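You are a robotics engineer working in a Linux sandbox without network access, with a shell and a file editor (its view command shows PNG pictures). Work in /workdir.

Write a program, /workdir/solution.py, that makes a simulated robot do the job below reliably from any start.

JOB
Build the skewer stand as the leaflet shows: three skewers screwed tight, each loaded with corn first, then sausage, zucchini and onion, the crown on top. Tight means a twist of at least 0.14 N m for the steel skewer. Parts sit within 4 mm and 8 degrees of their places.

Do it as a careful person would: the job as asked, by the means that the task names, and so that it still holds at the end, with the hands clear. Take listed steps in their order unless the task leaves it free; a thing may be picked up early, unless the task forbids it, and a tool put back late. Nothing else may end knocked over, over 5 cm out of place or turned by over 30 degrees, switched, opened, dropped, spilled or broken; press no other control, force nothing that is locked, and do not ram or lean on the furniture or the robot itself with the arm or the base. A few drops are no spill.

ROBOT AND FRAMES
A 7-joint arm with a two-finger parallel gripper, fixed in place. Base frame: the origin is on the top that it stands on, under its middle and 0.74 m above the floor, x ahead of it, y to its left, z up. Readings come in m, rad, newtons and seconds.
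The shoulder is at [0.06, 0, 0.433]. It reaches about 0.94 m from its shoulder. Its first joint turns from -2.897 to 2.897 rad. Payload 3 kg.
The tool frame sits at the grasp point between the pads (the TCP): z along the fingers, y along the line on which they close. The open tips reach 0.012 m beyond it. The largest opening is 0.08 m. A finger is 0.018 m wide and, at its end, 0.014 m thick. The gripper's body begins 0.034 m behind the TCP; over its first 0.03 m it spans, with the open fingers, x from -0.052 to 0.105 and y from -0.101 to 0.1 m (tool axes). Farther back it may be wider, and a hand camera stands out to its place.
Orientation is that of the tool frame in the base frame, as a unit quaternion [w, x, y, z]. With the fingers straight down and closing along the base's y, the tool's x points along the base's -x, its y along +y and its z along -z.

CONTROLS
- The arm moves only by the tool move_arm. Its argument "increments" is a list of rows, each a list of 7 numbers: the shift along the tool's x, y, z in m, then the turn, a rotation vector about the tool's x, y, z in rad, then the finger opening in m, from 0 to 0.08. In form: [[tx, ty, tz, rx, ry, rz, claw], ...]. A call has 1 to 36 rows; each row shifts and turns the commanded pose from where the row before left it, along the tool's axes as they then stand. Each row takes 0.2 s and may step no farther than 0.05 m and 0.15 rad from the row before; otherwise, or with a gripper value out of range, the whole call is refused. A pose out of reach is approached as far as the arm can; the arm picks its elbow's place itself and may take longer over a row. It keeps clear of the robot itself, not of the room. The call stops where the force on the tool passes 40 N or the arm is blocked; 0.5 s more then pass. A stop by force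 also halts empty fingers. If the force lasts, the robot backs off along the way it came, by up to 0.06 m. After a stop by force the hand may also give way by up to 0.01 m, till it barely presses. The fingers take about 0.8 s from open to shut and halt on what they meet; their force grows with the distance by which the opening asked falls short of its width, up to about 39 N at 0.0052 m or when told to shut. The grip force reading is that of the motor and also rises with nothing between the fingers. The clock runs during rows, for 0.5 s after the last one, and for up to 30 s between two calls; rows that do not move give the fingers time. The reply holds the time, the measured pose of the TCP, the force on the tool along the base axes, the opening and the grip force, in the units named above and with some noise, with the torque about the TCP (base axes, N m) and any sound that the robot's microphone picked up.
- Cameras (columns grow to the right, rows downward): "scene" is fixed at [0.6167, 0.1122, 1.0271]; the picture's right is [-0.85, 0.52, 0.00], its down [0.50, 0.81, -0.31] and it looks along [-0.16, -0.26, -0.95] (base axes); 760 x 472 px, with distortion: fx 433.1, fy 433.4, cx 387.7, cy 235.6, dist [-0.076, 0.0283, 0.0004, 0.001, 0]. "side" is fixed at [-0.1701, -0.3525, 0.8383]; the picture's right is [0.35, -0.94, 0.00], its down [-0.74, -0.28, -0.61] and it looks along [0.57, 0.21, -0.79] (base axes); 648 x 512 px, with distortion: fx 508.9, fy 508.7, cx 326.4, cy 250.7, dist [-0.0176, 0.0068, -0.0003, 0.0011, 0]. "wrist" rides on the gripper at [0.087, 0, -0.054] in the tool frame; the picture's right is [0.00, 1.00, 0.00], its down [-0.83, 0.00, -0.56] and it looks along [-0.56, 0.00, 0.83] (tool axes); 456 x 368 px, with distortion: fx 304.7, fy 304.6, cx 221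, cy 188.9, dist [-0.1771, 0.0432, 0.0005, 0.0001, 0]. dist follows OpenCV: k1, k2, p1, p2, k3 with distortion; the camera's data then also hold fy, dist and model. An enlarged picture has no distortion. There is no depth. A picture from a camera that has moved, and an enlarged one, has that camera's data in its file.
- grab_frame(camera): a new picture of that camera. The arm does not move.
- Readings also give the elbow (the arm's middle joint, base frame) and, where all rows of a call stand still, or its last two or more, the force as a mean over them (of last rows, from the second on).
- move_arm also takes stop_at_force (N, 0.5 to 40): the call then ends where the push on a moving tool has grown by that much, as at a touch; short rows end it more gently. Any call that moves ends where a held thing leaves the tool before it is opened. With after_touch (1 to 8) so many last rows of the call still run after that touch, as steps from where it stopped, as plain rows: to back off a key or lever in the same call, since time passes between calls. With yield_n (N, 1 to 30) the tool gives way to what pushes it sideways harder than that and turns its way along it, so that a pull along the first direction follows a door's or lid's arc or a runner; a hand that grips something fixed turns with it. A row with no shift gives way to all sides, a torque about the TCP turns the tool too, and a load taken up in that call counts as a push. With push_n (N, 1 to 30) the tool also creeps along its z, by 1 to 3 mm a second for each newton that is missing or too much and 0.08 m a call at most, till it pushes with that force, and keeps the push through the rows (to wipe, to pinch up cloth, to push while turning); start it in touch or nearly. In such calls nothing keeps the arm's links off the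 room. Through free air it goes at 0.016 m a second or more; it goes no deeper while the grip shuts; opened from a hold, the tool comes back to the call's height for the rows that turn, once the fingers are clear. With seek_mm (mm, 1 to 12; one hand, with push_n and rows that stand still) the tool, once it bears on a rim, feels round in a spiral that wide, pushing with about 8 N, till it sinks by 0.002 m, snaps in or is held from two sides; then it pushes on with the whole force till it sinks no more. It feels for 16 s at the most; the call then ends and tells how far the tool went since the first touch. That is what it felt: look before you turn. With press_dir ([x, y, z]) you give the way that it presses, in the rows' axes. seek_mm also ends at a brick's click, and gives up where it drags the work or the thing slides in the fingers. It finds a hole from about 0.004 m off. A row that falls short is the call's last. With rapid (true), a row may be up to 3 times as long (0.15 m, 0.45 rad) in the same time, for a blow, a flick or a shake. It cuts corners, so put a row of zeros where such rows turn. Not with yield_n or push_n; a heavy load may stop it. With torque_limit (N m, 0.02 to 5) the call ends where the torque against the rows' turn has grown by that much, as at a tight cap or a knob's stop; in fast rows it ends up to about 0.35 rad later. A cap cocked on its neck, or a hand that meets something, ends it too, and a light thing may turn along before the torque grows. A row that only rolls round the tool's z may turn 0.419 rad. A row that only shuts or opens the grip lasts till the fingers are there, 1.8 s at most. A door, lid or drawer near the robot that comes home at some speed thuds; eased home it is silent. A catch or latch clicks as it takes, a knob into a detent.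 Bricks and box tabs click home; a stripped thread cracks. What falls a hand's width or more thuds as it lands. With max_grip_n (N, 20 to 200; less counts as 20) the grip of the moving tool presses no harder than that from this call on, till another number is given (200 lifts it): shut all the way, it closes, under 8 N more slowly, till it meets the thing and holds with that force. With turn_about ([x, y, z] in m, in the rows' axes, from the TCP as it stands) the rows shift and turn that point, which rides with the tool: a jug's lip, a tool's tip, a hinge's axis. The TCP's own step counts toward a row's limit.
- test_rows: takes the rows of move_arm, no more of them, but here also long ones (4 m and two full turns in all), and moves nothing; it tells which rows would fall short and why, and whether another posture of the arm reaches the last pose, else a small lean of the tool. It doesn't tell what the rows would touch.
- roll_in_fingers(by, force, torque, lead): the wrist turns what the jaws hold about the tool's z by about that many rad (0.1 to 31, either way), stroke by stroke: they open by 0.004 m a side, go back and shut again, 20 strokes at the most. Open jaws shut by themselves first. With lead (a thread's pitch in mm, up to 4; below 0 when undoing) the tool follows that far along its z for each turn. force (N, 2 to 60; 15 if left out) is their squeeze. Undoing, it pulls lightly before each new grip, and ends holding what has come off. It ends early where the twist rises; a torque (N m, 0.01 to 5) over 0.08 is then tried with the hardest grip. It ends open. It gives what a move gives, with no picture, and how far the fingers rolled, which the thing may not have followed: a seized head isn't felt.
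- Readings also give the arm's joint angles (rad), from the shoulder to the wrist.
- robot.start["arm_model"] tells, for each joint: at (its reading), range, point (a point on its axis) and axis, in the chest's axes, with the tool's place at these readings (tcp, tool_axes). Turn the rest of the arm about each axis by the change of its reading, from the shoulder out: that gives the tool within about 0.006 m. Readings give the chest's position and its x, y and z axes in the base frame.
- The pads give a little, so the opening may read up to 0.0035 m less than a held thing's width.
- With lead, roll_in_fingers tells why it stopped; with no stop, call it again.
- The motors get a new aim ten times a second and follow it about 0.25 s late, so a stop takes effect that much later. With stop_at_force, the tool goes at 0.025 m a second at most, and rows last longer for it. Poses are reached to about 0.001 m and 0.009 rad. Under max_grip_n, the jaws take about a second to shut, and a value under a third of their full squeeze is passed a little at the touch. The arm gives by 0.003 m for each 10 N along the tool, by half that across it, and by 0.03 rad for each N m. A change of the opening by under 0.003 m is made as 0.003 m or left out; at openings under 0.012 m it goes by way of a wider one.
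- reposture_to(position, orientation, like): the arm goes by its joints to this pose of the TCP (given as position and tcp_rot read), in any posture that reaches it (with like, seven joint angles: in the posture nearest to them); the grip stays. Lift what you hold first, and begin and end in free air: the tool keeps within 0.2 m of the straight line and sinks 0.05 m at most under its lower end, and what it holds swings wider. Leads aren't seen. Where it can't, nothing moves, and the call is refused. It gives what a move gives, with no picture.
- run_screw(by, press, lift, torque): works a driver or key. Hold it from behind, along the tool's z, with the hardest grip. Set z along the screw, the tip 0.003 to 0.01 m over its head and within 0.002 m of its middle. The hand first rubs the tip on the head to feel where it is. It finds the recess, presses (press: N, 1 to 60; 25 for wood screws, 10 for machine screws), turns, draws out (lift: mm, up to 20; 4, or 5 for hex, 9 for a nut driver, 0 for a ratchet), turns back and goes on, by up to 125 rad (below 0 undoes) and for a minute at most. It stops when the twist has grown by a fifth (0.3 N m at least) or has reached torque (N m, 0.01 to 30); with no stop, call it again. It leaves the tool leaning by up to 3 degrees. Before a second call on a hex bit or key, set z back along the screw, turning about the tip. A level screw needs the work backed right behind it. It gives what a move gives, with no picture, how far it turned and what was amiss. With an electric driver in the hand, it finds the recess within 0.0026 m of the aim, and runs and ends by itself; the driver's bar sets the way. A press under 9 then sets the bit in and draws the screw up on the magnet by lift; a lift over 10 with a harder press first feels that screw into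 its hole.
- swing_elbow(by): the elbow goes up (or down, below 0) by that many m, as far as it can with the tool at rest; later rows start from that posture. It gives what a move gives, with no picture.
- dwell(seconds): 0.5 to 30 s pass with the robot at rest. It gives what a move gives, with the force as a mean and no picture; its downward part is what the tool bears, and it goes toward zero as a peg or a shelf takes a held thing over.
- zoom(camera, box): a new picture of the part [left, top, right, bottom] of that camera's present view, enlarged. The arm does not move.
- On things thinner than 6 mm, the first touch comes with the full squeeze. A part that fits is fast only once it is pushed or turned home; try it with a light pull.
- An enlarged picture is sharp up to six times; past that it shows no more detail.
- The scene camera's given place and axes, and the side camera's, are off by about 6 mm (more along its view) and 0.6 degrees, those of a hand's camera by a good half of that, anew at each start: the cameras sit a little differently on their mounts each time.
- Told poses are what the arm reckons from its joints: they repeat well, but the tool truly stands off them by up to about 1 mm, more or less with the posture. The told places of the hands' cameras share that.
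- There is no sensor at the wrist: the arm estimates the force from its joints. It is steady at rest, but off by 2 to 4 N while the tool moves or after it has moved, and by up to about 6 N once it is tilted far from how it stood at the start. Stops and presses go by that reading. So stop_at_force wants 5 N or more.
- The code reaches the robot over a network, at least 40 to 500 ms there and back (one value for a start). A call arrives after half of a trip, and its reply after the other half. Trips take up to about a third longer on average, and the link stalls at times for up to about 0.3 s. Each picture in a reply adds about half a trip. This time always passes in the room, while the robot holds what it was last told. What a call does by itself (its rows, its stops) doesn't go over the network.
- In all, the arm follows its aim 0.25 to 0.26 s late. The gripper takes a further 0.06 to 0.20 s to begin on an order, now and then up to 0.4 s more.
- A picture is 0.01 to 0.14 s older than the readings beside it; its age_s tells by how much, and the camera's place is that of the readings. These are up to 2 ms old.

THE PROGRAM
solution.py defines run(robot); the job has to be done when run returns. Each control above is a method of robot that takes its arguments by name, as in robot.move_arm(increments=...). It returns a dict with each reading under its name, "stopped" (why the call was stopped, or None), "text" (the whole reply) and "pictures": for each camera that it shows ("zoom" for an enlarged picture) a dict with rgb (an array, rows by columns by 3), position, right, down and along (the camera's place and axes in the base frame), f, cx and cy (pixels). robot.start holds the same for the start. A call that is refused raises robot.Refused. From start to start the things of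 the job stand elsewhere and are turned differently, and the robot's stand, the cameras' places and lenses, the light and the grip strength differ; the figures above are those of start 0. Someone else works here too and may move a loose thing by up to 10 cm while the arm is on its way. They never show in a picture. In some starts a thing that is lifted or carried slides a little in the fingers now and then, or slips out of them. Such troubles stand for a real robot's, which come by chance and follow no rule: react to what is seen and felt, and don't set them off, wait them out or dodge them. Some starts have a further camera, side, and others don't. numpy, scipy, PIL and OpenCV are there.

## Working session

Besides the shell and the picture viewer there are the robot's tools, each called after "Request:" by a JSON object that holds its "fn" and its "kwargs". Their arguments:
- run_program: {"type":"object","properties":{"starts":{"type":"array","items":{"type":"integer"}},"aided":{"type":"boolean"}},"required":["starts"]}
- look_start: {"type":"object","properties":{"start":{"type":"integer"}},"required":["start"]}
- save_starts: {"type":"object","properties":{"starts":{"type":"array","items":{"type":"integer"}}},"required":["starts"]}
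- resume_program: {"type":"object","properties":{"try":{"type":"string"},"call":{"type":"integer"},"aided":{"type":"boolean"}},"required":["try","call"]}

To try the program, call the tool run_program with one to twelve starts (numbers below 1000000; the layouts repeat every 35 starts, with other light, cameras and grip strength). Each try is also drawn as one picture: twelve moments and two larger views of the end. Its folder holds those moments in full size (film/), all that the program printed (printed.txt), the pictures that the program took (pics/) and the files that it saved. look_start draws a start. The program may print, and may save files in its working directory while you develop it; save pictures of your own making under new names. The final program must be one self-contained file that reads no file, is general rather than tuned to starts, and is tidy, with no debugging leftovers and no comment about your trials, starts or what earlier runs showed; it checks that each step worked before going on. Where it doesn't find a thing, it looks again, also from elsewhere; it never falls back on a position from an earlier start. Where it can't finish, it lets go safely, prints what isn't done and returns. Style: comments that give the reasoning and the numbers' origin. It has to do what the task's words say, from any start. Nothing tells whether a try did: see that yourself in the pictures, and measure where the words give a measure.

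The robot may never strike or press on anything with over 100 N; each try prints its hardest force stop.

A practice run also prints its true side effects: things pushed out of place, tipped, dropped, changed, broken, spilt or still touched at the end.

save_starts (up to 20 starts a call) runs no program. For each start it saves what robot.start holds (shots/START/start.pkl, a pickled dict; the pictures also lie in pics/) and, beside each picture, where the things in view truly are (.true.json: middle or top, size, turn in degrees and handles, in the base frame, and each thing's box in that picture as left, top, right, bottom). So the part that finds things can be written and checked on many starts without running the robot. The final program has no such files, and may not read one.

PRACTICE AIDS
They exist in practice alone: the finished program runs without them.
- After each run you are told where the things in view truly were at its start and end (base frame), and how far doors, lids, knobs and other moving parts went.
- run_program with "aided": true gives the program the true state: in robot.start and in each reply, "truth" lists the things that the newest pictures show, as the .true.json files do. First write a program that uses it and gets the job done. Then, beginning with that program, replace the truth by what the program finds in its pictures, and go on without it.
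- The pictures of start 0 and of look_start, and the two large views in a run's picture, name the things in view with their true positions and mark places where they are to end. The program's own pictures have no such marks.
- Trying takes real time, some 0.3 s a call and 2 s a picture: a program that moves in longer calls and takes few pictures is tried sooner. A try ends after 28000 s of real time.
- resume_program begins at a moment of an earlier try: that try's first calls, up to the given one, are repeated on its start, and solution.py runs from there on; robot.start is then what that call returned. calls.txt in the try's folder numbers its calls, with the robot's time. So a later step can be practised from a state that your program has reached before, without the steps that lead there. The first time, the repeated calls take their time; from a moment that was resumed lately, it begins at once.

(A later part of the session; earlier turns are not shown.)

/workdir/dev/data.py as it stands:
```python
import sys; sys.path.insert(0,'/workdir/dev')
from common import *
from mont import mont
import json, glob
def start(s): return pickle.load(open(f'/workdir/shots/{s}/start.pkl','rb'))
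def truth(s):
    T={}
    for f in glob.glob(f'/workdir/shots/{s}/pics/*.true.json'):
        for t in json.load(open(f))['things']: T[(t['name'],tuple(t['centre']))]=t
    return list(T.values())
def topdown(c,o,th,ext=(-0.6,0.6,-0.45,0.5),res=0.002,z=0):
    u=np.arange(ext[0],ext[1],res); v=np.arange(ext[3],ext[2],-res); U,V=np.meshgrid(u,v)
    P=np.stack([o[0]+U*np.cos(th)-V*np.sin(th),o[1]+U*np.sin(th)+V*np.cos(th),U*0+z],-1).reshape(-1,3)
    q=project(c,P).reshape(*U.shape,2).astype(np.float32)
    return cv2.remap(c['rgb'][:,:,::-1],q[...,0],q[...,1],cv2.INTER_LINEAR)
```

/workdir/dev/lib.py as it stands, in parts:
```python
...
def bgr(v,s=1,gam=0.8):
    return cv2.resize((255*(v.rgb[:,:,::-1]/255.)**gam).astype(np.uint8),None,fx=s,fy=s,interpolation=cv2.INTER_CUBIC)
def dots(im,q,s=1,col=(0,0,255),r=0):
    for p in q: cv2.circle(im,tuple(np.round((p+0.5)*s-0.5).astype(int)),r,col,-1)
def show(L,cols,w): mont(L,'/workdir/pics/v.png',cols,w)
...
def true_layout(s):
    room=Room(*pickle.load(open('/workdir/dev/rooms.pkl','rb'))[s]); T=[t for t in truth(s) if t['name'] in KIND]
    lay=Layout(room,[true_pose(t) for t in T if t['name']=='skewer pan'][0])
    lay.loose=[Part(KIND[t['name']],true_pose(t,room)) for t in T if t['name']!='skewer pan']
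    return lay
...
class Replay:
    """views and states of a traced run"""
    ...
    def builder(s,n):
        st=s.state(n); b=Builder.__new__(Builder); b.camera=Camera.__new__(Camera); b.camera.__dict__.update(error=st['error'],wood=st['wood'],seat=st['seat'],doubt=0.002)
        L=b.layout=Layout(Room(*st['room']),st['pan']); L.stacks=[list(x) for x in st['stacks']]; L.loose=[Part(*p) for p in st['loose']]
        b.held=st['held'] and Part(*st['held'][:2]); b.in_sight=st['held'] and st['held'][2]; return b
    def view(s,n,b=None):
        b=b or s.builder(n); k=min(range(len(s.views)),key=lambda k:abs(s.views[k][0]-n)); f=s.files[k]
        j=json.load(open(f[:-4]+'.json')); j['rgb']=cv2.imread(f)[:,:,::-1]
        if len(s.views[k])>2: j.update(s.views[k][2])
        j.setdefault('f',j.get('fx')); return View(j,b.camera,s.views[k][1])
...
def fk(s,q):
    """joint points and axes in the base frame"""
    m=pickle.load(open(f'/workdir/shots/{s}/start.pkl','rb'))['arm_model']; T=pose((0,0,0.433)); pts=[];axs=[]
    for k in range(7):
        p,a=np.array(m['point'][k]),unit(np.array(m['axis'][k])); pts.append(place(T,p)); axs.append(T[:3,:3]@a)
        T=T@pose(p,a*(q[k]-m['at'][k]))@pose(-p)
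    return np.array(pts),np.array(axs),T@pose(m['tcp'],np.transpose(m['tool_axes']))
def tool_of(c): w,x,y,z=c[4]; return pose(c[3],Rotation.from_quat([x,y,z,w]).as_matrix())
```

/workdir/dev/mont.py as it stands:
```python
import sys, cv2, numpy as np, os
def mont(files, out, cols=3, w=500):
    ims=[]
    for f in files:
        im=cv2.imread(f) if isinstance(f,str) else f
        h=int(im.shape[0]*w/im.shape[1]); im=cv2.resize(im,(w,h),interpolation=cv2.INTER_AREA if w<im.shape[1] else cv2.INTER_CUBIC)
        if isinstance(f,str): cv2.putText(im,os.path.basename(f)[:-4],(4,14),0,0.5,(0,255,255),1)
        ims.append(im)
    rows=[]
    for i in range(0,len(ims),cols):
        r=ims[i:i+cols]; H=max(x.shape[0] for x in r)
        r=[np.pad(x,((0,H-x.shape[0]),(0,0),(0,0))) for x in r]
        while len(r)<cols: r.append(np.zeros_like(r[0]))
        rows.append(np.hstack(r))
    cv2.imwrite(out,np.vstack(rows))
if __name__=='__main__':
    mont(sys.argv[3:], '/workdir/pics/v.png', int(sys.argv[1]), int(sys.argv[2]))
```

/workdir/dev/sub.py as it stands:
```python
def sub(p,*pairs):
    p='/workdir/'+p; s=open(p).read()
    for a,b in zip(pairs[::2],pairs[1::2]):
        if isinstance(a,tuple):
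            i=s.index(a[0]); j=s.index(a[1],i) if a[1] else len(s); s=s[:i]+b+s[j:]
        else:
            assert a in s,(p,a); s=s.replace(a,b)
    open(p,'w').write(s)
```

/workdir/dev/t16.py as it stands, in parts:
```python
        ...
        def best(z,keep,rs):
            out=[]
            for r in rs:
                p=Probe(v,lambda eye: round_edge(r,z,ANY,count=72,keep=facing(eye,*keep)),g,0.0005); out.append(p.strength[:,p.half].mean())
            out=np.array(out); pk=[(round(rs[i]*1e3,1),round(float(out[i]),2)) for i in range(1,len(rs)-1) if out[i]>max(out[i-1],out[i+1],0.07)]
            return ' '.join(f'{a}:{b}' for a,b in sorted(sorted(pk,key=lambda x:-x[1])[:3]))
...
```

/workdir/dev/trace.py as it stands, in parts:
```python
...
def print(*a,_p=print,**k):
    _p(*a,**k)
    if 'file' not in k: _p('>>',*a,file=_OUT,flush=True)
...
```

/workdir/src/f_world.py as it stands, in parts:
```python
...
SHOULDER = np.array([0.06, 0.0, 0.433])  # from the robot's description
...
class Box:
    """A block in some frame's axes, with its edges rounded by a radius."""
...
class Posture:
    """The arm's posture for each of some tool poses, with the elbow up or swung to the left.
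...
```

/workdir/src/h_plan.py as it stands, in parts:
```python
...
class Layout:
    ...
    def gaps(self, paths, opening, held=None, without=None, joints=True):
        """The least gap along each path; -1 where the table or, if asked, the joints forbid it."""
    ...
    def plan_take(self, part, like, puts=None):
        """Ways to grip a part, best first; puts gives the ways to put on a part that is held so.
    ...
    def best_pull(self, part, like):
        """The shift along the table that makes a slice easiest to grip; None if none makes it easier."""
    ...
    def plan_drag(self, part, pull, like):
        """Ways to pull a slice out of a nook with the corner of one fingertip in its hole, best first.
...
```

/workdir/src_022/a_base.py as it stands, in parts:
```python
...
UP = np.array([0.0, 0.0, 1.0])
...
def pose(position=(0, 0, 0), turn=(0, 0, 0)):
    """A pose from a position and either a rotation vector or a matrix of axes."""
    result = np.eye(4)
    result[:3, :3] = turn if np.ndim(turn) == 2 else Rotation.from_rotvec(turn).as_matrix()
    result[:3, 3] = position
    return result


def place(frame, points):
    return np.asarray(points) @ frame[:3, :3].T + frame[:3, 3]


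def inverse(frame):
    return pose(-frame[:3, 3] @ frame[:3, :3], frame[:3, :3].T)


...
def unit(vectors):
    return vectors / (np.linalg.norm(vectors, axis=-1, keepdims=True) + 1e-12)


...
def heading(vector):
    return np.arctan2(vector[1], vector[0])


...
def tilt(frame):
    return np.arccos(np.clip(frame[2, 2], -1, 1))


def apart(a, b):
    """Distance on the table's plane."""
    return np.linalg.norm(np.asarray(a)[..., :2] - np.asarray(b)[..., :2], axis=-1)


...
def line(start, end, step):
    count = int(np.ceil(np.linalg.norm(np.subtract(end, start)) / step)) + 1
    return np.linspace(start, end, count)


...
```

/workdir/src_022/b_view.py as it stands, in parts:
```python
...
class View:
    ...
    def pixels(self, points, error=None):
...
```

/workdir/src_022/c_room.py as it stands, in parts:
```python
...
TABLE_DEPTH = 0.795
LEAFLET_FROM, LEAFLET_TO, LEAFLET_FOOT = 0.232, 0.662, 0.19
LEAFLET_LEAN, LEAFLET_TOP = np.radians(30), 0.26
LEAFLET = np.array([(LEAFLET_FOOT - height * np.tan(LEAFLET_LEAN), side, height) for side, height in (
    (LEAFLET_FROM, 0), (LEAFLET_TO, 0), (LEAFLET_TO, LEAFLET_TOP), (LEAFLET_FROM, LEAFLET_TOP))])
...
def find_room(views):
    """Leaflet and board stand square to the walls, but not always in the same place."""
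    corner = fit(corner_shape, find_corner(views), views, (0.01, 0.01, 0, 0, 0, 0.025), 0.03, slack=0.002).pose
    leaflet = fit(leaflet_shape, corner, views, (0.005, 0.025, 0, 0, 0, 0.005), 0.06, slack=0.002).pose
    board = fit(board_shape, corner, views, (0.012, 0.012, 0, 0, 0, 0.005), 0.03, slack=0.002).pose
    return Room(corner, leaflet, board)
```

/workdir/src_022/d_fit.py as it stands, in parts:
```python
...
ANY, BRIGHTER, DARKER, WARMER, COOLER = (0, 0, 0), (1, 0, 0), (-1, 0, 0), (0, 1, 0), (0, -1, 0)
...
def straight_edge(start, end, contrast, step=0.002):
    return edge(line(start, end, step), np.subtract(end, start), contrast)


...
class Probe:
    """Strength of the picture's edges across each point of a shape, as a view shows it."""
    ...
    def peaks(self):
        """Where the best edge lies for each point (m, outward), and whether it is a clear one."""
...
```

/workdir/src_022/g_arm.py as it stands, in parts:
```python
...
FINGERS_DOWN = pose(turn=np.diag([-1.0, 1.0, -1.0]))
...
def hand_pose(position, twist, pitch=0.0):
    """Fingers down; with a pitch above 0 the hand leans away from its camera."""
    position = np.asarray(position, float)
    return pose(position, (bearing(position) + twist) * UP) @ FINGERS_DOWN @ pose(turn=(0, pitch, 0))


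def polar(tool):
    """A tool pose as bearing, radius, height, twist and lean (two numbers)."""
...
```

```bash
cd /workdir && cut -c1-130 runs/028_start5/printed.txt | head -12; cd dev; cat > t52.py <<'E'
from lib import *
def swing(s,q):
    p,a,T=fk(s,q); el=p[3]; w=p[5]
    out=unit(w-SHOULDER); left=unit(np.cross(UP,out)); up=np.cross(out,left); e=el-SHOULDER
    return np.arctan2(e@left,e@up)
A=[]
for d in sorted(glob.glob('/workdir/runs/027_*')):
    R=Replay(d.split('/')[-1]); s=int(d.split('start')[1]); C=[c for c in R.calls if c[2]=='move_arm']
    for a,b in zip(C,C[1:]):
        if b[3][2]<0.12 and a[3][2]>0.19:
            A.append((swing(0 if not glob.glob(f'/workdir/shots/{s}') else s,a[5]),swing(0 if not glob.glob(f'/workdir/shots/{s}') else s,b[5]),a[5][2],apart(b[3],SHOULDER),Posture(tool_of(b)[None]).wrist_bend[0],a[5][4]))
A=np.array(A); print(len(A)); print(A[np.argsort(A[:,1])][np.r_[0:8,-20:0]].round(2)); print(np.percentile(A[:,1]-A[:,0],[0,5,50,95,100]), np.percentile(A[:,1],[0,5,25,50,75,95,100]))
E
OMP_NUM_THREADS=1 python3 t52.py
```

```text
arrive [ 0.4494 -0.0499  0.3309] [ 0.15 -0.27 -0.31  2.62  0.01  0.89  0.73] swing -0.09 t 6.8
 swung [ 0.4494 -0.0499  0.3309] [ 0.15 -0.27 -0.31  2.62  0.01  0.89  0.73] swing -0.09 t 7.7
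    time: 7.7 | position: [0.4494, -0.0499, 0.3309] | tcp_rot: [-0.065, 0.426, 0.902, 0.029] | wrist_force: [-1.3, 0.0, -0.1] | wr
 down [ 0.4496 -0.0506  0.19  ] [ 0.18  0.13 -0.3   2.66  0.3   0.49  0.48] swing 0.05 t 9.4
 up [ 0.4494 -0.0496  0.3309] [ 0.15 -0.27 -0.32  2.62  0.02  0.89  0.72] swing -0.09 t 11.0
arrive [0.33   0.0994 0.33  ] [ 0.71 -0.7  -0.24  2.97 -0.55  0.98 -1.09] swing -0.14 t 17.7
 swung [0.33   0.0994 0.3299] [ 0.71 -0.7  -0.24  2.97 -0.55  0.98 -1.09] swing -0.14 t 18.6
    time: 18.6 | position: [0.33, 0.0994, 0.3299] | tcp_rot: [0.082, 0.819, -0.554, 0.123] | wrist_force: [0.2, -0.4, -0.3] | wris
 down [0.3298 0.1002 0.1909] [ 0.55 -0.11 -0.22  2.98 -0.93  0.41 -0.73] swing -0.03 t 20.3
 up [0.3303 0.1009 0.3295] [ 0.7  -0.68 -0.23  2.96 -0.54  0.97 -1.09] swing -0.14 t 21.9
arrive [0.3299 0.0992 0.3299] [ 0.27 -0.65 -0.16  2.96  0.44  0.95  1.11] swing -0.10 t 29.7
 swung [0.33   0.0992 0.3298] [ 0.27 -0.65 -0.16  2.96  0.44  0.95  1.11] swing -0.10 t 30.6
200
[[-0.85 -0.87  1.34  0.47  0.19 -1.2 ]
 [-0.65 -0.68  1.26  0.47  0.18 -1.04]
 [-0.61 -0.61  0.76  0.64  0.92 -0.45]
 [-0.54 -0.59 -1.51  0.33 -0.09 -1.09]
 [-0.55 -0.56  0.66  0.74  0.85 -0.93]
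 [-0.51 -0.54  0.76  0.61  0.69 -0.32]
 [-0.29 -0.49  1.11  0.38  0.6  -0.43]
 [-0.42 -0.46  1.11  0.47  0.18 -0.78]
 [ 0.34  0.36 -0.45  0.73  0.76  0.42]
 [ 0.14  0.36 -0.73  0.39  0.63 -0.38]
 [ 0.36  0.36 -0.44  0.77  0.68  0.35]
 [ 0.35  0.36 -0.47  0.77  0.59  0.5 ]
 [ 0.3   0.41 -0.78  0.43  0.84  0.22]
 [ 0.4   0.42 -0.53  0.72  0.72  0.49]
 [ 0.26  0.42 -0.83  0.4   0.76  0.12]
 [ 0.39  0.42 -0.78  0.58  0.36  0.63]
 [ 0.3   0.44 -0.76  0.46  0.79 -0.09]
 [ 0.33  0.45 -0.83  0.44  0.78  0.  ]
 [ 0.34  0.47 -0.92  0.41  0.77  0.13]
 [ 0.34  0.48 -0.87  0.46  0.69  0.91]
 [ 0.39  0.49 -0.75  0.48  0.96  0.37]
 [ 0.44  0.5  -0.59  0.78  0.59  0.04]
 [ 0.25  0.52 -0.94  0.45  0.56 -0.6 ]
 [ 0.54  0.54  1.51  0.33 -0.07  1.08]
 [ 0.46  0.56 -1.32  0.41  0.21  0.87]
 [ 0.46  0.58  1.62  0.38 -0.1   0.92]
 [ 0.6   0.62 -0.71  0.75  0.85  0.68]
 [ 0.62  0.65 -0.79  0.69  0.76  0.43]]
[-0.2335 -0.163   0.0047  0.1563  0.4669] [-0.8735 -0.4342 -0.1628  0.034   0.214   0.4505  0.654 ]
```

```bash
cd /workdir/dev && cat t42.py; cat > t53.py <<'E'
from lib import *
R=Replay('027_start14'); b=R.builder(498); L=b.layout
part=[p for p in L.loose if p.kind=='onion']; print([(p.spot,p.belief,tilt(p.pose)) for p in part]); 
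T=true_layout(14); print([(p.spot) for p in T.loose if p.kind=='onion'])
p=max(part,key=lambda p:p.belief)
print('in corner axes',place(inverse(L.room.corner),p.spot),'leaflet axes',place(inverse(L.room.frames[0]),p.spot),'board',place(inverse(L.room.frames[1]),p.spot), 'r',apart(p.spot,SHOULDER))
for f in (L.room.corner,*L.room.frames,T.room.corner,*T.room.frames): print(f[:2,3],heading(f[:3,0]))
print('shoulder in corner axes',place(inverse(L.room.corner),SHOULDER))
E
OMP_NUM_THREADS=1 python3 t53.py
```

```text
from lib import *
s=14; lay=true_layout(s); lay.stacks=[['skewer'] for k in range(3)]; lay.loose=[p for p in lay.loose if p.kind=='onion']
p=max(lay.loose,key=lambda p:apart(p.spot,SHOULDER)); lay.loose=[p]
print(place(inverse(lay.room.frames[0]),p.spot))
Y=np.array([pose(turn=a*UP) for a in np.radians(np.arange(0,360,2.5))])
for roll in (-0.1,0.1,0.15,0.2,0.23):
    out=[]
    for pitch in (-0.45,-0.3,-0.15,0.15,0.3,0.45,0.6,0.75):
        best=(-9,)
        for side in (-1,1):
            hand = pose(turn=(0, pitch, 0)) @ pose((-np.copysign(0.009, pitch), side * (0.04 if roll>0 else 0.054), 0.012)) @ FINGERS_DOWN
            T=p.pose@Y@pose(0.024*UP,(-side*roll,0,0))@hand
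            g=lay.gaps(T[:,None],0.08,without=p); k=g.argmax()
            g2=lay.gaps(T[:,None],0.08,without=p,joints=False)
            if g[k]>best[0]: best=(g[k],g2.max(),np.degrees(polar(T[k])[3]),Posture(T[k:k+1]).span[0])
        out.append('%.2f: g%.0f(%.0f) t%.0f s%.3f'%(pitch,best[0]*1e3,best[1]*1e3,best[2],best[3]))
    print(roll,' | '.join(out))
R=Replay('023_start14'); b=R.builder(88); L=true_layout(14)
for q in b.layout.loose:
    d=min([(apart(q.spot,t.spot),t.kind) for t in L.loose])
    if q.belief>0.3 and (d[0]>0.006 or d[1]!=q.kind or q.belief<1): print(q.kind,q.spot,q.belief,d)
print([(c[0],round(c[1]),c[2]) for c in R.calls if c[2]=='grab_frame'])
[(array([0.5564, 0.6365, 0.    ]), 1.0, np.float64(0.0))]
[array([0.557, 0.633, 0.   ]), array([0.27 , 0.601, 0.009]), array([0.395, 0.53 , 0.009])]
in corner axes [0.0809 0.1929 0.    ] leaflet axes [0.0818 0.1969 0.    ] board [0.0802 0.1885 0.    ] r 0.8072277236515235
[0.6369 0.8296] -3.1393266455516677
[0.6382 0.8335] -3.141214256682925
[0.6363 0.8252] -3.139828098390184
[0.6464 0.8217] 3.141592653589793
[0.6477 0.8211] -3.13887943989733
[0.6366 0.822 ] -3.1405707821525883
shoulder in corner axes [0.5788 0.8283 0.433 ]
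```

View /workdir/runs/027_start14/film/11_1307s.png

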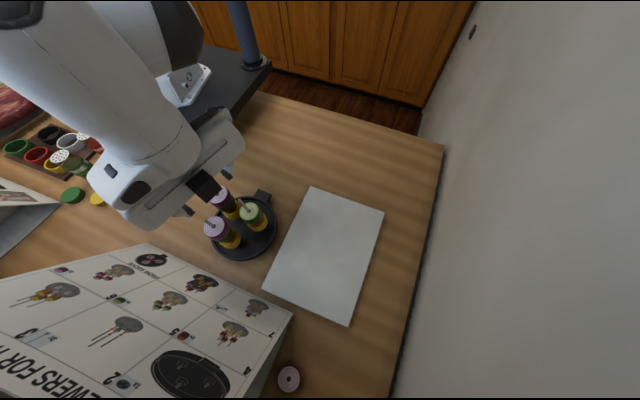

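```bash
cd /workdir/dev && cat > t54.py <<'E'
from lib import *
ims=[]
for run in ('027_start14','027_start26','027_start29','027_start2','027_start11'):
    R=Replay(run); best=[]
    for n,*_ in R.views[8:]:
        b=R.builder(n); F=b.layout.room.frames[0]
        k=[v for v in R.views if v[0]==n][0][2]; e=place(inverse(F),k['position'])
        tgt=place(F,(0.08,LEAFLET_FROM,0.08)); c=unit(tgt-k['position'])@k['along']
        if e[1]<0.2 and c>0.8: best.append((c+ (0.2-e[1]),n))
    for _,n in sorted(best)[::-1][:2]:
        b=R.builder(n); v=R.view(n,b); im=bgr(v,1.3,0.6); F=b.layout.room.frames[0]
        for a,c in zip(LEAFLET,np.roll(LEAFLET,1,0)): dots(im,v.pixels(place(F,line(a,c,0.01))),1.3,r=1)
        dots(im,v.pixels(place(b.layout.room.corner,line((-0.005,0,0),(-0.005,0.4,0),0.01))),1.3,(0,255,0),r=1)
        dots(im,v.pixels(place(b.layout.room.corner,line((0,0,0),(0.5,0,0),0.01))),1.3,(0,255,0),r=1)
        cv2.putText(im,f'{run} {n}',(5,20),0,0.6,(255,0,0),2); ims.append(im)
show(ims[:6],3,590)
E
OMP_NUM_THREADS=1 python3 t54.py
```

```text
(no output)
```

View /workdir/pics/v.png

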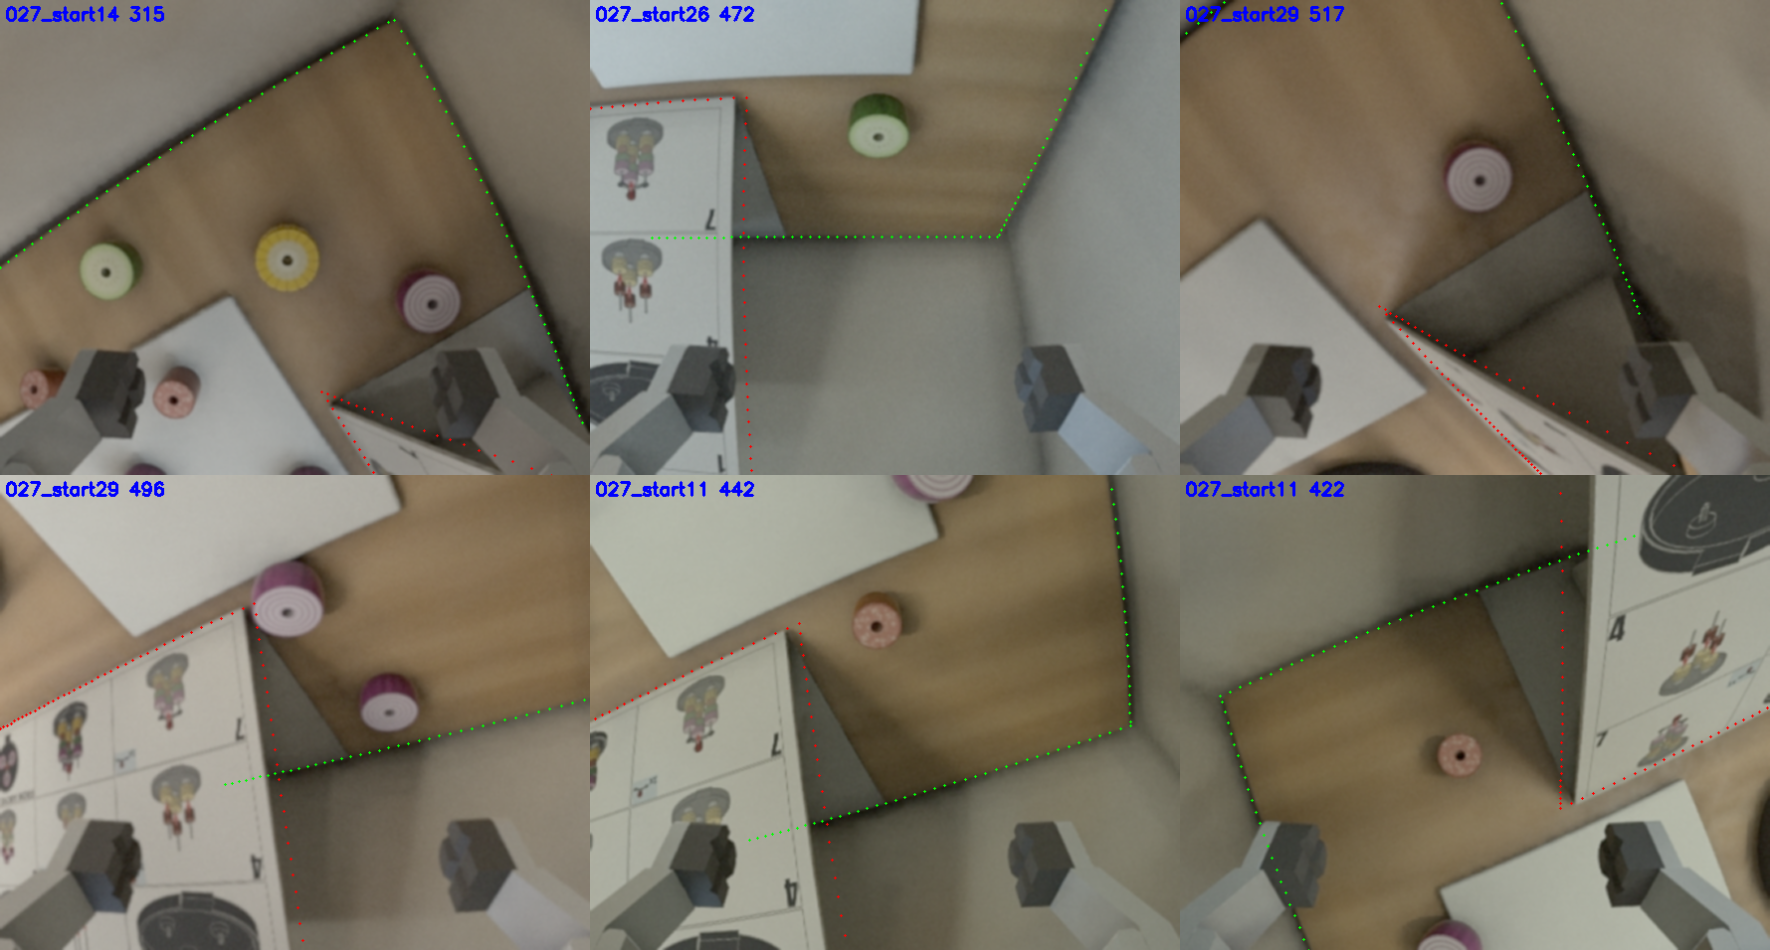

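```bash
cd /workdir/dev && cat > t55.py <<'E'
from lib import *
a,b_,c,d=LEAFLET
E={'foot':(a,b_,WARMER),'to':(b_,c,DARKER),'top':(c,d,ANY),'from':(d,a,DARKER)}
for run in sorted(glob.glob('/workdir/runs/02[27]_*')):
    R=Replay(run.split('/')[-1]); b=R.builder(200); F=b.layout.room.frames[0]
    ns=[v[0] for v in R.views]; V=[R.view(n,b) for n in ns[:7]]; near=[R.view(n,b) for n in ns[7::2]]
    out=[]
    for tag,views in (('far',V),('near',near)):
      for name,(p,q,con) in E.items():
        O=[]
        for v in views:
            pr=Probe(v,lambda e:straight_edge(p,q,con,0.006),F,0.02)
            if len(pr.gain)>12:
                o,cl=pr.peaks(); k=cl>0.9; ax=1 if name in('to','from') else 0 if name=='foot' else 2
                g=pr.gain[:,ax]*pr.scale; k&=abs(g)>0.5
                if k.sum()>10: O.append(np.median(o[k]/g[k]))
        out.append('%s %5.1f(%2d)'%(name,np.median(O)*1e3 if O else np.nan,len(O)))
    print(run[-11:],' '.join(out),place(inverse(b.layout.room.corner),place(F,a)).round(3))
E
OMP_NUM_THREADS=1 python3 t55.py
```

```text
/022_start0 foot   1.7( 4) to  -2.7( 3) top   2.9( 2) from   2.8( 2) foot   0.4(20) to  -3.9( 2) top   nan( 0) from   3.3( 6) [0.189 0.232 0.   ]
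022_start10 foot  -0.3( 4) to  -5.3( 2) top   5.3( 1) from   0.2( 2) foot  -0.7(17) to  -5.8( 2) top   nan( 0) from   1.7( 8) [0.19  0.235 0.   ]
/022_start2 foot   0.1( 5) to   0.6( 4) top   4.6( 1) from   6.2( 2) foot  -0.2(14) to   3.2( 3) top   nan( 0) from   8.6( 3) [0.189 0.228 0.   ]
/022_start3 foot   0.3( 3) to  -1.4( 2) top   nan( 0) from   4.1( 2) foot  -0.9(19) to  -2.0( 5) top   nan( 0) from   6.3( 5) [0.19 0.23 0.  ]
/022_start4 foot   0.2( 4) to  -1.4( 3) top   3.9( 2) from   5.8( 2) foot   0.8(20) to  -4.1( 3) top   nan( 0) from   7.7(10) [0.19  0.229 0.   ]
/022_start5 foot   4.4( 5) to   1.6( 5) top   2.4( 2) from   2.5( 2) foot   0.4(20) to   2.7( 1) top   nan( 0) from   7.7( 2) [0.185 0.228 0.   ]
/022_start7 foot   1.8( 3) to  -3.0( 2) top   nan( 0) from   2.7( 1) foot  -0.2(21) to   0.2( 2) top   nan( 0) from   4.1( 2) [0.19  0.235 0.   ]
/022_start8 foot   0.5( 5) to   0.5( 4) top   nan( 0) from   7.1( 1) foot  -1.5(14) to  -5.3( 1) top   nan( 0) from   9.7( 1) [0.19  0.231 0.   ]
027_start11 foot  -0.0( 4) to  -0.4( 3) top   nan( 0) from   5.7( 1) foot  -1.1(28) to   0.5( 2) top   nan( 0) from   6.7( 8) [0.189 0.23  0.   ]
027_start14 foot  -0.4( 5) to   0.3( 4) top   6.4( 1) from   7.0( 2) foot  -1.9(29) to   3.5( 4) top   nan( 0) from   7.2( 8) [0.189 0.228 0.   ]
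027_start19 foot  -0.2( 5) to   0.3( 4) top   5.5( 1) from   5.9( 2) foot  -1.8(31) to   2.6( 5) top   nan( 0) from   8.0( 7) [0.189 0.228 0.   ]
/027_start2 foot   4.4( 5) to  -2.2( 4) top   0.5( 1) from   1.6( 2) foot   2.4(22) to   4.1( 4) top   nan( 0) from   4.2( 8) [0.19  0.244 0.   ]
027_start24 foot  -0.5( 4) to  -2.2( 3) top   5.2( 2) from   3.7( 3) foot  -1.6(31) to  -2.5( 3) top   nan( 0) from   4.2( 8) [0.19 0.23 0.  ]
027_start26 foot   0.9( 4) to  -1.4( 3) top   nan( 0) from   4.9( 1) foot   0.2(20) to  -1.5( 4) top   nan( 0) from   2.8( 8) [0.189 0.229 0.   ]
027_start29 foot   1.5( 3) to  -3.0( 2) top   nan( 0) from  -0.8( 2) foot  -1.2(24) to  -0.6(10) top   nan( 0) from   6.0( 4) [0.189 0.234 0.   ]
/027_start5 foot   4.5( 5) to   0.1( 5) top   3.4( 2) from   0.2( 2) foot  -0.6(22) to   1.1( 4) top   nan( 0) from   6.2( 9) [0.186 0.231 0.   ]
```

```bash
cd /workdir/dev && ls ../runs | sed 's/_start.*//' | uniq -c | tr '\n' ' '; cat t41.py; cat t9.py; grep -l "rooms.pkl','wb'" *.py
```

```text
      1 003       1 004       1 005       1 006       1 007       1 008       1 009       1 010       1 011       1 012       4 013      12 014       1 015       5 016       1 017       1 018       1 019       4 020       1 021       8 022       4 023       1 024       1 025       1 026       8 027       1 028 from lib import *
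import time
for s in map(int,sys.argv[1:]):
    lay=true_layout(s); lay.stacks=[['skewer'] for k in range(3)]; lay.loose=[p for p in lay.loose if p.kind!='skewer']; like=hand_pose((0.4,0,0.3),0)
    for kind in FOODS:
        for p in sorted([p for p in lay.loose if p.kind==kind],key=lambda p:apart(p.spot,SHOULDER)):
            pl=lay.plan_take(p,like)
            if not any(q.gap>ENOUGH/2 for q in pl):
                l=place(inverse(lay.room.corner),p.spot); t0=time.time()
                pull=lay.best_pull(p,like); t1=time.time(); D=[] if pull is None else lay.plan_drag(p,pull,like); t2=time.time()
                if pull is not None: p.pose=shifted(p.pose,pull); q=lay.plan_take(p,like)
                print(s,kind,f'({l[0]:.3f},{l[1]:.3f})',pl and round(pl[0].gap*1e3),'pull',None if pull is None else (pull@lay.room.corner[:3,:3])[:2].round(3),'drag',D and 'g%.0f lean %.2f tw %.0f'%(D[0].gap*1e3,np.pi-tilt(D[0].path[0]),np.degrees(polar(D[0].path[0])[3])),'then',pull is not None and q and round(q[0].gap*1e3),'%.0f+%.0fs'%(t1-t0,t2-t1),flush=True)
            lay.loose.remove(p)
from lib import *
import time
for s in ([int(a) for a in sys.argv[1:]] or range(35)):
    lay=true_layout(s); like=hand_pose((0.4,0,0.3),0); t0=time.time(); out=[]
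    for kind in NEEDED:
        for k in range(3 if kind!='crown' else 1):
            parts=sorted((p for p in lay.loose if p.kind==kind),key=lambda p:apart(p.spot,SHOULDER))
            if not parts: lay.stacks[k].append(kind); continue
            part=parts[0]
            suits=(lambda h:lay.plan_strokes(k,h)) if kind=='skewer' else (lambda h:lay.plan_load(h,k,like))
            P=lay.plan_take(part,like,suits)
            if not P or P[0].gap<0.008 or not suits(Part(kind,inverse(P[0].path[0])@part.pose)):
                out.append('%s r%.3f c%s %s'%(kind,apart(part.spot,SHOULDER),place(inverse(lay.room.corner),part.spot)[:2].round(3),'NONE' if not P else 'g%.0f lean%.2f%s'%(P[0].gap*1e3,np.pi-tilt(P[0].path[0]),'' if suits(Part(kind,inverse(P[0].path[0])@part.pose)) else ' REGRIP')))
            lay.loose.remove(part)
            if kind!='crown': lay.stacks[k].append(kind)
    print(s,out,'%.0fs'%(time.time()-t0),flush=True)
t14.py
```

```bash
cd /workdir/dev && python3 - <<'E'
from sub import sub
sub('src/c_room.py','0.232, 0.662, 0.19','0.238, 0.661, 0.19','np.radians(30), 0.26','np.radians(30), 0.264')
E
cat > t56.py <<'E'
from lib import *
import time
def refit(R,n):
    b=R.builder(n); b.layout.room=find_room([R.view(v[0],b) for v in R.views[:11]]); return b
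if __name__=='__main__':
    R=Replay('027_start14'); b=refit(R,498); L=b.layout; like=hand_pose((0.4,0.3,0.3),0)
    p=[p for p in L.loose if p.kind=='onion'][0]
    for y in (0.6365,0.633):
        p.pose[1,3]=y; print(place(inverse(L.room.frames[0]),p.spot))
        t0=time.time(); print([(round(q.gap*1e3,1)) for q in L.plan_take(p,like)[:3]]); pull=L.best_pull(p,like); print(pull,time.time()-t0)
        for q in L.plan_drag(p,pull,like)[:4]: print('  gap %.1f merit %.1f'%(q.gap*1e3,q.merit*1e3),np.degrees(polar(q.path[0])[3:]))
E
OMP_NUM_THREADS=1 python3 t56.py
```

```text
[0.0815 0.196  0.    ]
[]
[-0.0867  0.024   0.    ] 12.064886808395386
  gap 3.5 merit -14.8 [193.2483  11.4963   7.9139]
[0.0815 0.1995 0.    ]
[]
[-0.0867  0.0242  0.    ] 12.668546676635742
```

```bash
cd /workdir/dev && cat > t57.py <<'E'
from t56 import *
R=Replay('027_start14'); b=refit(R,498); L=b.layout; p=[p for p in L.loose if p.kind=='onion'][0]; p.pose[1,3]=0.634
Y=np.array([pose(turn=a*UP) for a in np.radians(np.arange(0,360,2.5))])
def hollow(room):
    slope = pose((LEAFLET_FOOT, 0, 0), (0, -LEAFLET_LEAN, 0)); length = LEAFLET_TOP / np.cos(LEAFLET_LEAN); F=room.frames[0]@slope
    room.fixtures[3]=Box((-0.13, LEAFLET_FROM+0.05, 0), (0, LEAFLET_TO-0.05, length), F)
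    room.points=np.vstack([room.points,place(F,list(product([0,-0.005],LEAFLET_FROM+np.arange(0,0.05,0.008),np.arange(0,length,0.008))))])
for h in (0,1):
  if h: hollow(L.room)
  for roll in (0.1,0.2):
    for pitch in (-0.3,-0.14,0.14,0.3,0.45):
        out=[]
        for side in (-1,1):
            hand = pose(turn=(0, pitch, 0)) @ pose((-np.copysign(0.009, pitch), side * 0.04, 0.012)) @ FINGERS_DOWN
            T=p.pose@Y@pose(0.023*UP,(-side*roll,0,0))@hand
            g=L.gaps(T[:,None],0.08,without=p); k=g.argmax()
            g2=L.gaps(T[:,None],0.08,without=p,joints=False); k2=g2.argmax()
            out.append('g%5.0f t%4.0f (%3.0f t%4.0f s%.3f)'%(g[k]*1e3,np.degrees(polar(T[k])[3]),g2[k2]*1e3,np.degrees(polar(T[k2])[3]),Posture(T[k2:k2+1]).span[0]))
        print(h,roll,'%5.2f'%pitch,' | '.join(out))
  for pitch in (-0.3,-0.15,0,0.15,0.3,0.45,0.6):
    T=p.pose@Y@pose((0,0,0.02))@FINGERS_DOWN@pose(turn=(0,pitch,0)); g=L.gaps(T[:,None],0.06,without=p); k=g.argmax(); g2=L.gaps(T[:,None],0.06,without=p,joints=False); k2=g2.argmax()
    print(' take',pitch,'g%5.0f t%4.0f (%3.0f t%4.0f s%.3f)'%(g[k]*1e3,np.degrees(polar(T[k])[3]),g2[k2]*1e3,np.degrees(polar(T[k2])[3]),Posture(T[k2:k2+1]).span[0]))
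E
OMP_NUM_THREADS=1 python3 t57.py
```

```text
0 0.1 -0.30 g  -47 t -87 ( 10 t 197 s0.776) | g  -25 t  -9 (-11 t -86 s0.801)
0 0.1 -0.14 g  -42 t -95 (  1 t 195 s0.746) | g   -6 t  16 ( -6 t  16 s0.712)
0 0.1  0.14 g   -2 t 196 ( -2 t 196 s0.712) | g  -31 t  46 (  4 t  20 s0.740)
0 0.1  0.30 g  -17 t 196 (-14 t 204 s0.685) | g  -48 t  66 ( 11 t  17 s0.776)
0 0.1  0.45 g  -25 t 154 (-10 t  99 s0.797) | g  -37 t  76 ( 16 t  11 s0.816)
0 0.2 -0.30 g  -47 t -83 ( 12 t 196 s0.773) | g  -17 t  -3 ( -7 t -83 s0.820)
0 0.2 -0.14 g  -45 t -84 (  3 t 195 s0.743) | g   -2 t  13 ( -1 t   8 s0.719)
0 0.2  0.14 g    2 t 196 (  2 t 196 s0.711) | g  -15 t  38 (  6 t  20 s0.736)
0 0.2  0.30 g  -13 t 199 (-11 t 126 s0.784) | g  -29 t  55 ( 15 t  19 s0.769)
0 0.2  0.45 g  -20 t 160 ( -7 t 112 s0.797) | g  -33 t  67 ( 20 t  13 s0.811)
 take -0.3 g  -52 t  16 ( -6 t-114 s0.772)
 take -0.15 g-1000 t -52 (-10 t-117 s0.759)
 take 0 g-1000 t -52 (-14 t-117 s0.746)
 take 0.15 g-1000 t -52 (-23 t   3 s0.774)
 take 0.3 g  -42 t 191 (-20 t  -2 s0.805)
 take 0.45 g  -58 t 123 (-19 t  83 s0.765)
 take 0.6 g  -49 t 121 (-10 t  76 s0.788)
1 0.1 -0.30 g  -22 t -85 ( 22 t 182 s0.794) | g  -18 t  16 ( -2 t -84 s0.799)
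1 0.1 -0.14 g  -22 t -89 ( 26 t 170 s0.771) | g   -0 t  13 ( -0 t  13 s0.715)
1 0.1  0.14 g    2 t 193 ( 19 t 176 s0.731) | g  -19 t  46 ( 17 t   5 s0.756)
1 0.1  0.30 g    2 t 183 (  2 t 183 s0.700) | g  -19 t  66 ( 22 t -11 s0.806)
1 0.1  0.45 g   -5 t 181 ( -5 t 109 s0.783) | g  -14 t  76 ( 17 t   9 s0.820)
1 0.2 -0.30 g  -22 t -83 ( 30 t 176 s0.802) | g  -16 t  -6 (  6 t -78 s0.815)
1 0.2 -0.14 g  -21 t -84 ( 27 t 172 s0.774) | g   -0 t  16 (  7 t -36 s0.777)
1 0.2  0.14 g    5 t 193 ( 18 t 178 s0.732) | g   -9 t  38 ( 19 t   9 s0.750)
1 0.2  0.30 g    2 t 187 (  2 t 187 s0.699) | g  -13 t  55 ( 30 t  -4 s0.802)
1 0.2  0.45 g   -6 t 170 ( -1 t 120 s0.785) | g   -9 t  67 ( 21 t  13 s0.811)
 take -0.3 g  -22 t -42 ( -6 t-114 s0.772)
 take -0.15 g-1000 t -52 ( -9 t 173 s0.774)
 take 0 g-1000 t -52 ( -7 t  -7 s0.746)
 take 0.15 g-1000 t -52 ( -2 t -19 s0.773)
 take 0.3 g  -17 t 136 ( -6 t  66 s0.772)
 take 0.45 g  -13 t 128 ( -3 t  66 s0.788)
 take 0.6 g  -14 t 131 (  2 t  68 s0.802)
```

```bash
cd /workdir/dev && cat > t58.py <<'E'
from t56 import *
R=Replay('027_start14'); b=refit(R,498); L=b.layout; p=[p for p in L.loose if p.kind=='onion'][0]; p.pose[1,3]=0.634
Y=np.array([pose(turn=a*UP) for a in np.radians(np.arange(0,360,2.5))])
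def hollow(room):
    slope = pose((LEAFLET_FOOT, 0, 0), (0, -LEAFLET_LEAN, 0)); length = LEAFLET_TOP / np.cos(LEAFLET_LEAN); F=room.frames[0]@slope
    room.fixtures[3]=Box((-0.13, LEAFLET_FROM+0.05, 0), (0, LEAFLET_TO-0.05, length), F)
    room.points=np.vstack([room.points,place(F,list(product([0,-0.005],LEAFLET_FROM+np.arange(0,0.05,0.008),np.arange(0,length,0.008))))])
for h in (0,1):
  if h: hollow(L.room)
  for op,roll in ((0.08,0.21),(0.06,0.27),(0.045,0.34),(0.033,0.42),(0.0,0.5),(0.0,0.6)):
    out=[]
    for pitch in (-0.2,-0.12,0,0.12,0.2):
        best=(-9,)
        for side in (-1,1):
            hand = pose(turn=(0, pitch, 0)) @ pose((-np.copysign(0.009, pitch)*(pitch!=0), side * (op/2 if op else -0.014), 0.012)) @ FINGERS_DOWN
            T=p.pose@Y@pose(0.023*UP,(-side*roll,0,0))@hand
            g=L.gaps(T[:,None],op,without=p); k=g.argmax()
            best=max(best,(g[k],np.degrees(polar(T[k])[3]),Posture(T[k:k+1]).span[0]))
        out.append('%5.2f g%4.0f t%4.0f s%.3f'%(pitch,best[0]*1e3,*best[1:]))
    print(h,op,roll,' | '.join(out))
E
OMP_NUM_THREADS=1 python3 t58.py
```

```text
0 0.08 0.21 -0.20 g  -7 t   4 s0.716 | -0.12 g  -2 t  16 s0.714 |  0.00 g  -3 t  23 s0.716 |  0.12 g   4 t 196 s0.714 |  0.20 g  -3 t 196 s0.702
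0 0.06 0.27 -0.20 g  -8 t   7 s0.714 | -0.12 g  -8 t  17 s0.714 |  0.00 g  -7 t 206 s0.714 |  0.12 g   2 t 197 s0.714 |  0.20 g  -4 t 197 s0.703
0 0.045 0.34 -0.20 g  -7 t  11 s0.712 | -0.12 g -11 t  17 s0.715 |  0.00 g  -6 t 204 s0.716 |  0.12 g   1 t 197 s0.715 |  0.20 g  -5 t 198 s0.703
0 0.033 0.42 -0.20 g  -7 t   9 s0.716 | -0.12 g -12 t 211 s0.716 |  0.00 g  -6 t 204 s0.715 |  0.12 g   1 t 198 s0.715 |  0.20 g  -4 t 196 s0.706
0 0.0 0.5 -0.20 g -17 t  11 s0.714 | -0.12 g -15 t 217 s0.715 |  0.00 g -12 t 208 s0.715 |  0.12 g  -7 t 200 s0.716 |  0.20 g -11 t 199 s0.707
0 0.0 0.6 -0.20 g -13 t  12 s0.716 | -0.12 g -13 t 211 s0.716 |  0.00 g -10 t 206 s0.716 |  0.12 g  -5 t 200 s0.715 |  0.20 g  -8 t 197 s0.710
1 0.08 0.21 -0.20 g  -7 t   4 s0.716 | -0.12 g   1 t  16 s0.714 |  0.00 g  -1 t  23 s0.716 |  0.12 g   4 t 196 s0.714 |  0.20 g  12 t 184 s0.716
1 0.06 0.27 -0.20 g  -8 t  20 s0.700 | -0.12 g  -4 t  17 s0.714 |  0.00 g  -5 t 206 s0.714 |  0.12 g   2 t 197 s0.714 |  0.20 g   6 t 187 s0.714
1 0.045 0.34 -0.20 g  -7 t   8 s0.715 | -0.12 g  -5 t  17 s0.715 |  0.00 g  -4 t  24 s0.716 |  0.12 g   1 t 197 s0.715 |  0.20 g   5 t 188 s0.715
1 0.033 0.42 -0.20 g  -4 t   9 s0.716 | -0.12 g  -5 t  18 s0.715 |  0.00 g  -4 t 204 s0.715 |  0.12 g   1 t 198 s0.715 |  0.20 g   4 t 189 s0.716
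1 0.0 0.5 -0.20 g -11 t  19 s0.707 | -0.12 g  -6 t 217 s0.715 |  0.00 g  -1 t 218 s0.706 |  0.12 g  -1 t 217 s0.700 |  0.20 g  -1 t 211 s0.697
1 0.0 0.6 -0.20 g  -6 t  12 s0.716 | -0.12 g  -4 t-133 s0.698 |  0.00 g  -3 t-134 s0.694 |  0.12 g   0 t-135 s0.691 |  0.20 g  -0 t 224 s0.686
```

```bash
cd /workdir/dev && cat > t59.py <<'E'
from t56 import *
ims=[]
for run,n in (('027_start29',517),('027_start14',315),('027_start29',519)):
    R=Replay(run); b=refit(R,n); v=R.view(n,b); im=bgr(v,1.6,0.45); F=b.layout.room.frames[0]
    for a,c in zip(LEAFLET,np.roll(LEAFLET,1,0)): dots(im,v.pixels(place(F,line(a,c,0.01))),1.6,r=1)
    for y,col in ((0,(0,255,0)),(0.05,(255,0,0))): dots(im,v.pixels(place(F,line((0,LEAFLET_FROM+y,0),(0.19,LEAFLET_FROM+y,0),0.01))),1.6,col,r=1)
    ims.append(im)
for s in (0,8,2):
    ims.append((255*(cv2.imread(f'/workdir/shots/{s}/pics/000_scene.png')/255.)**0.6).astype(np.uint8))
show(ims,3,640)
E
OMP_NUM_THREADS=1 python3 t59.py
```

```text
(no output)
```

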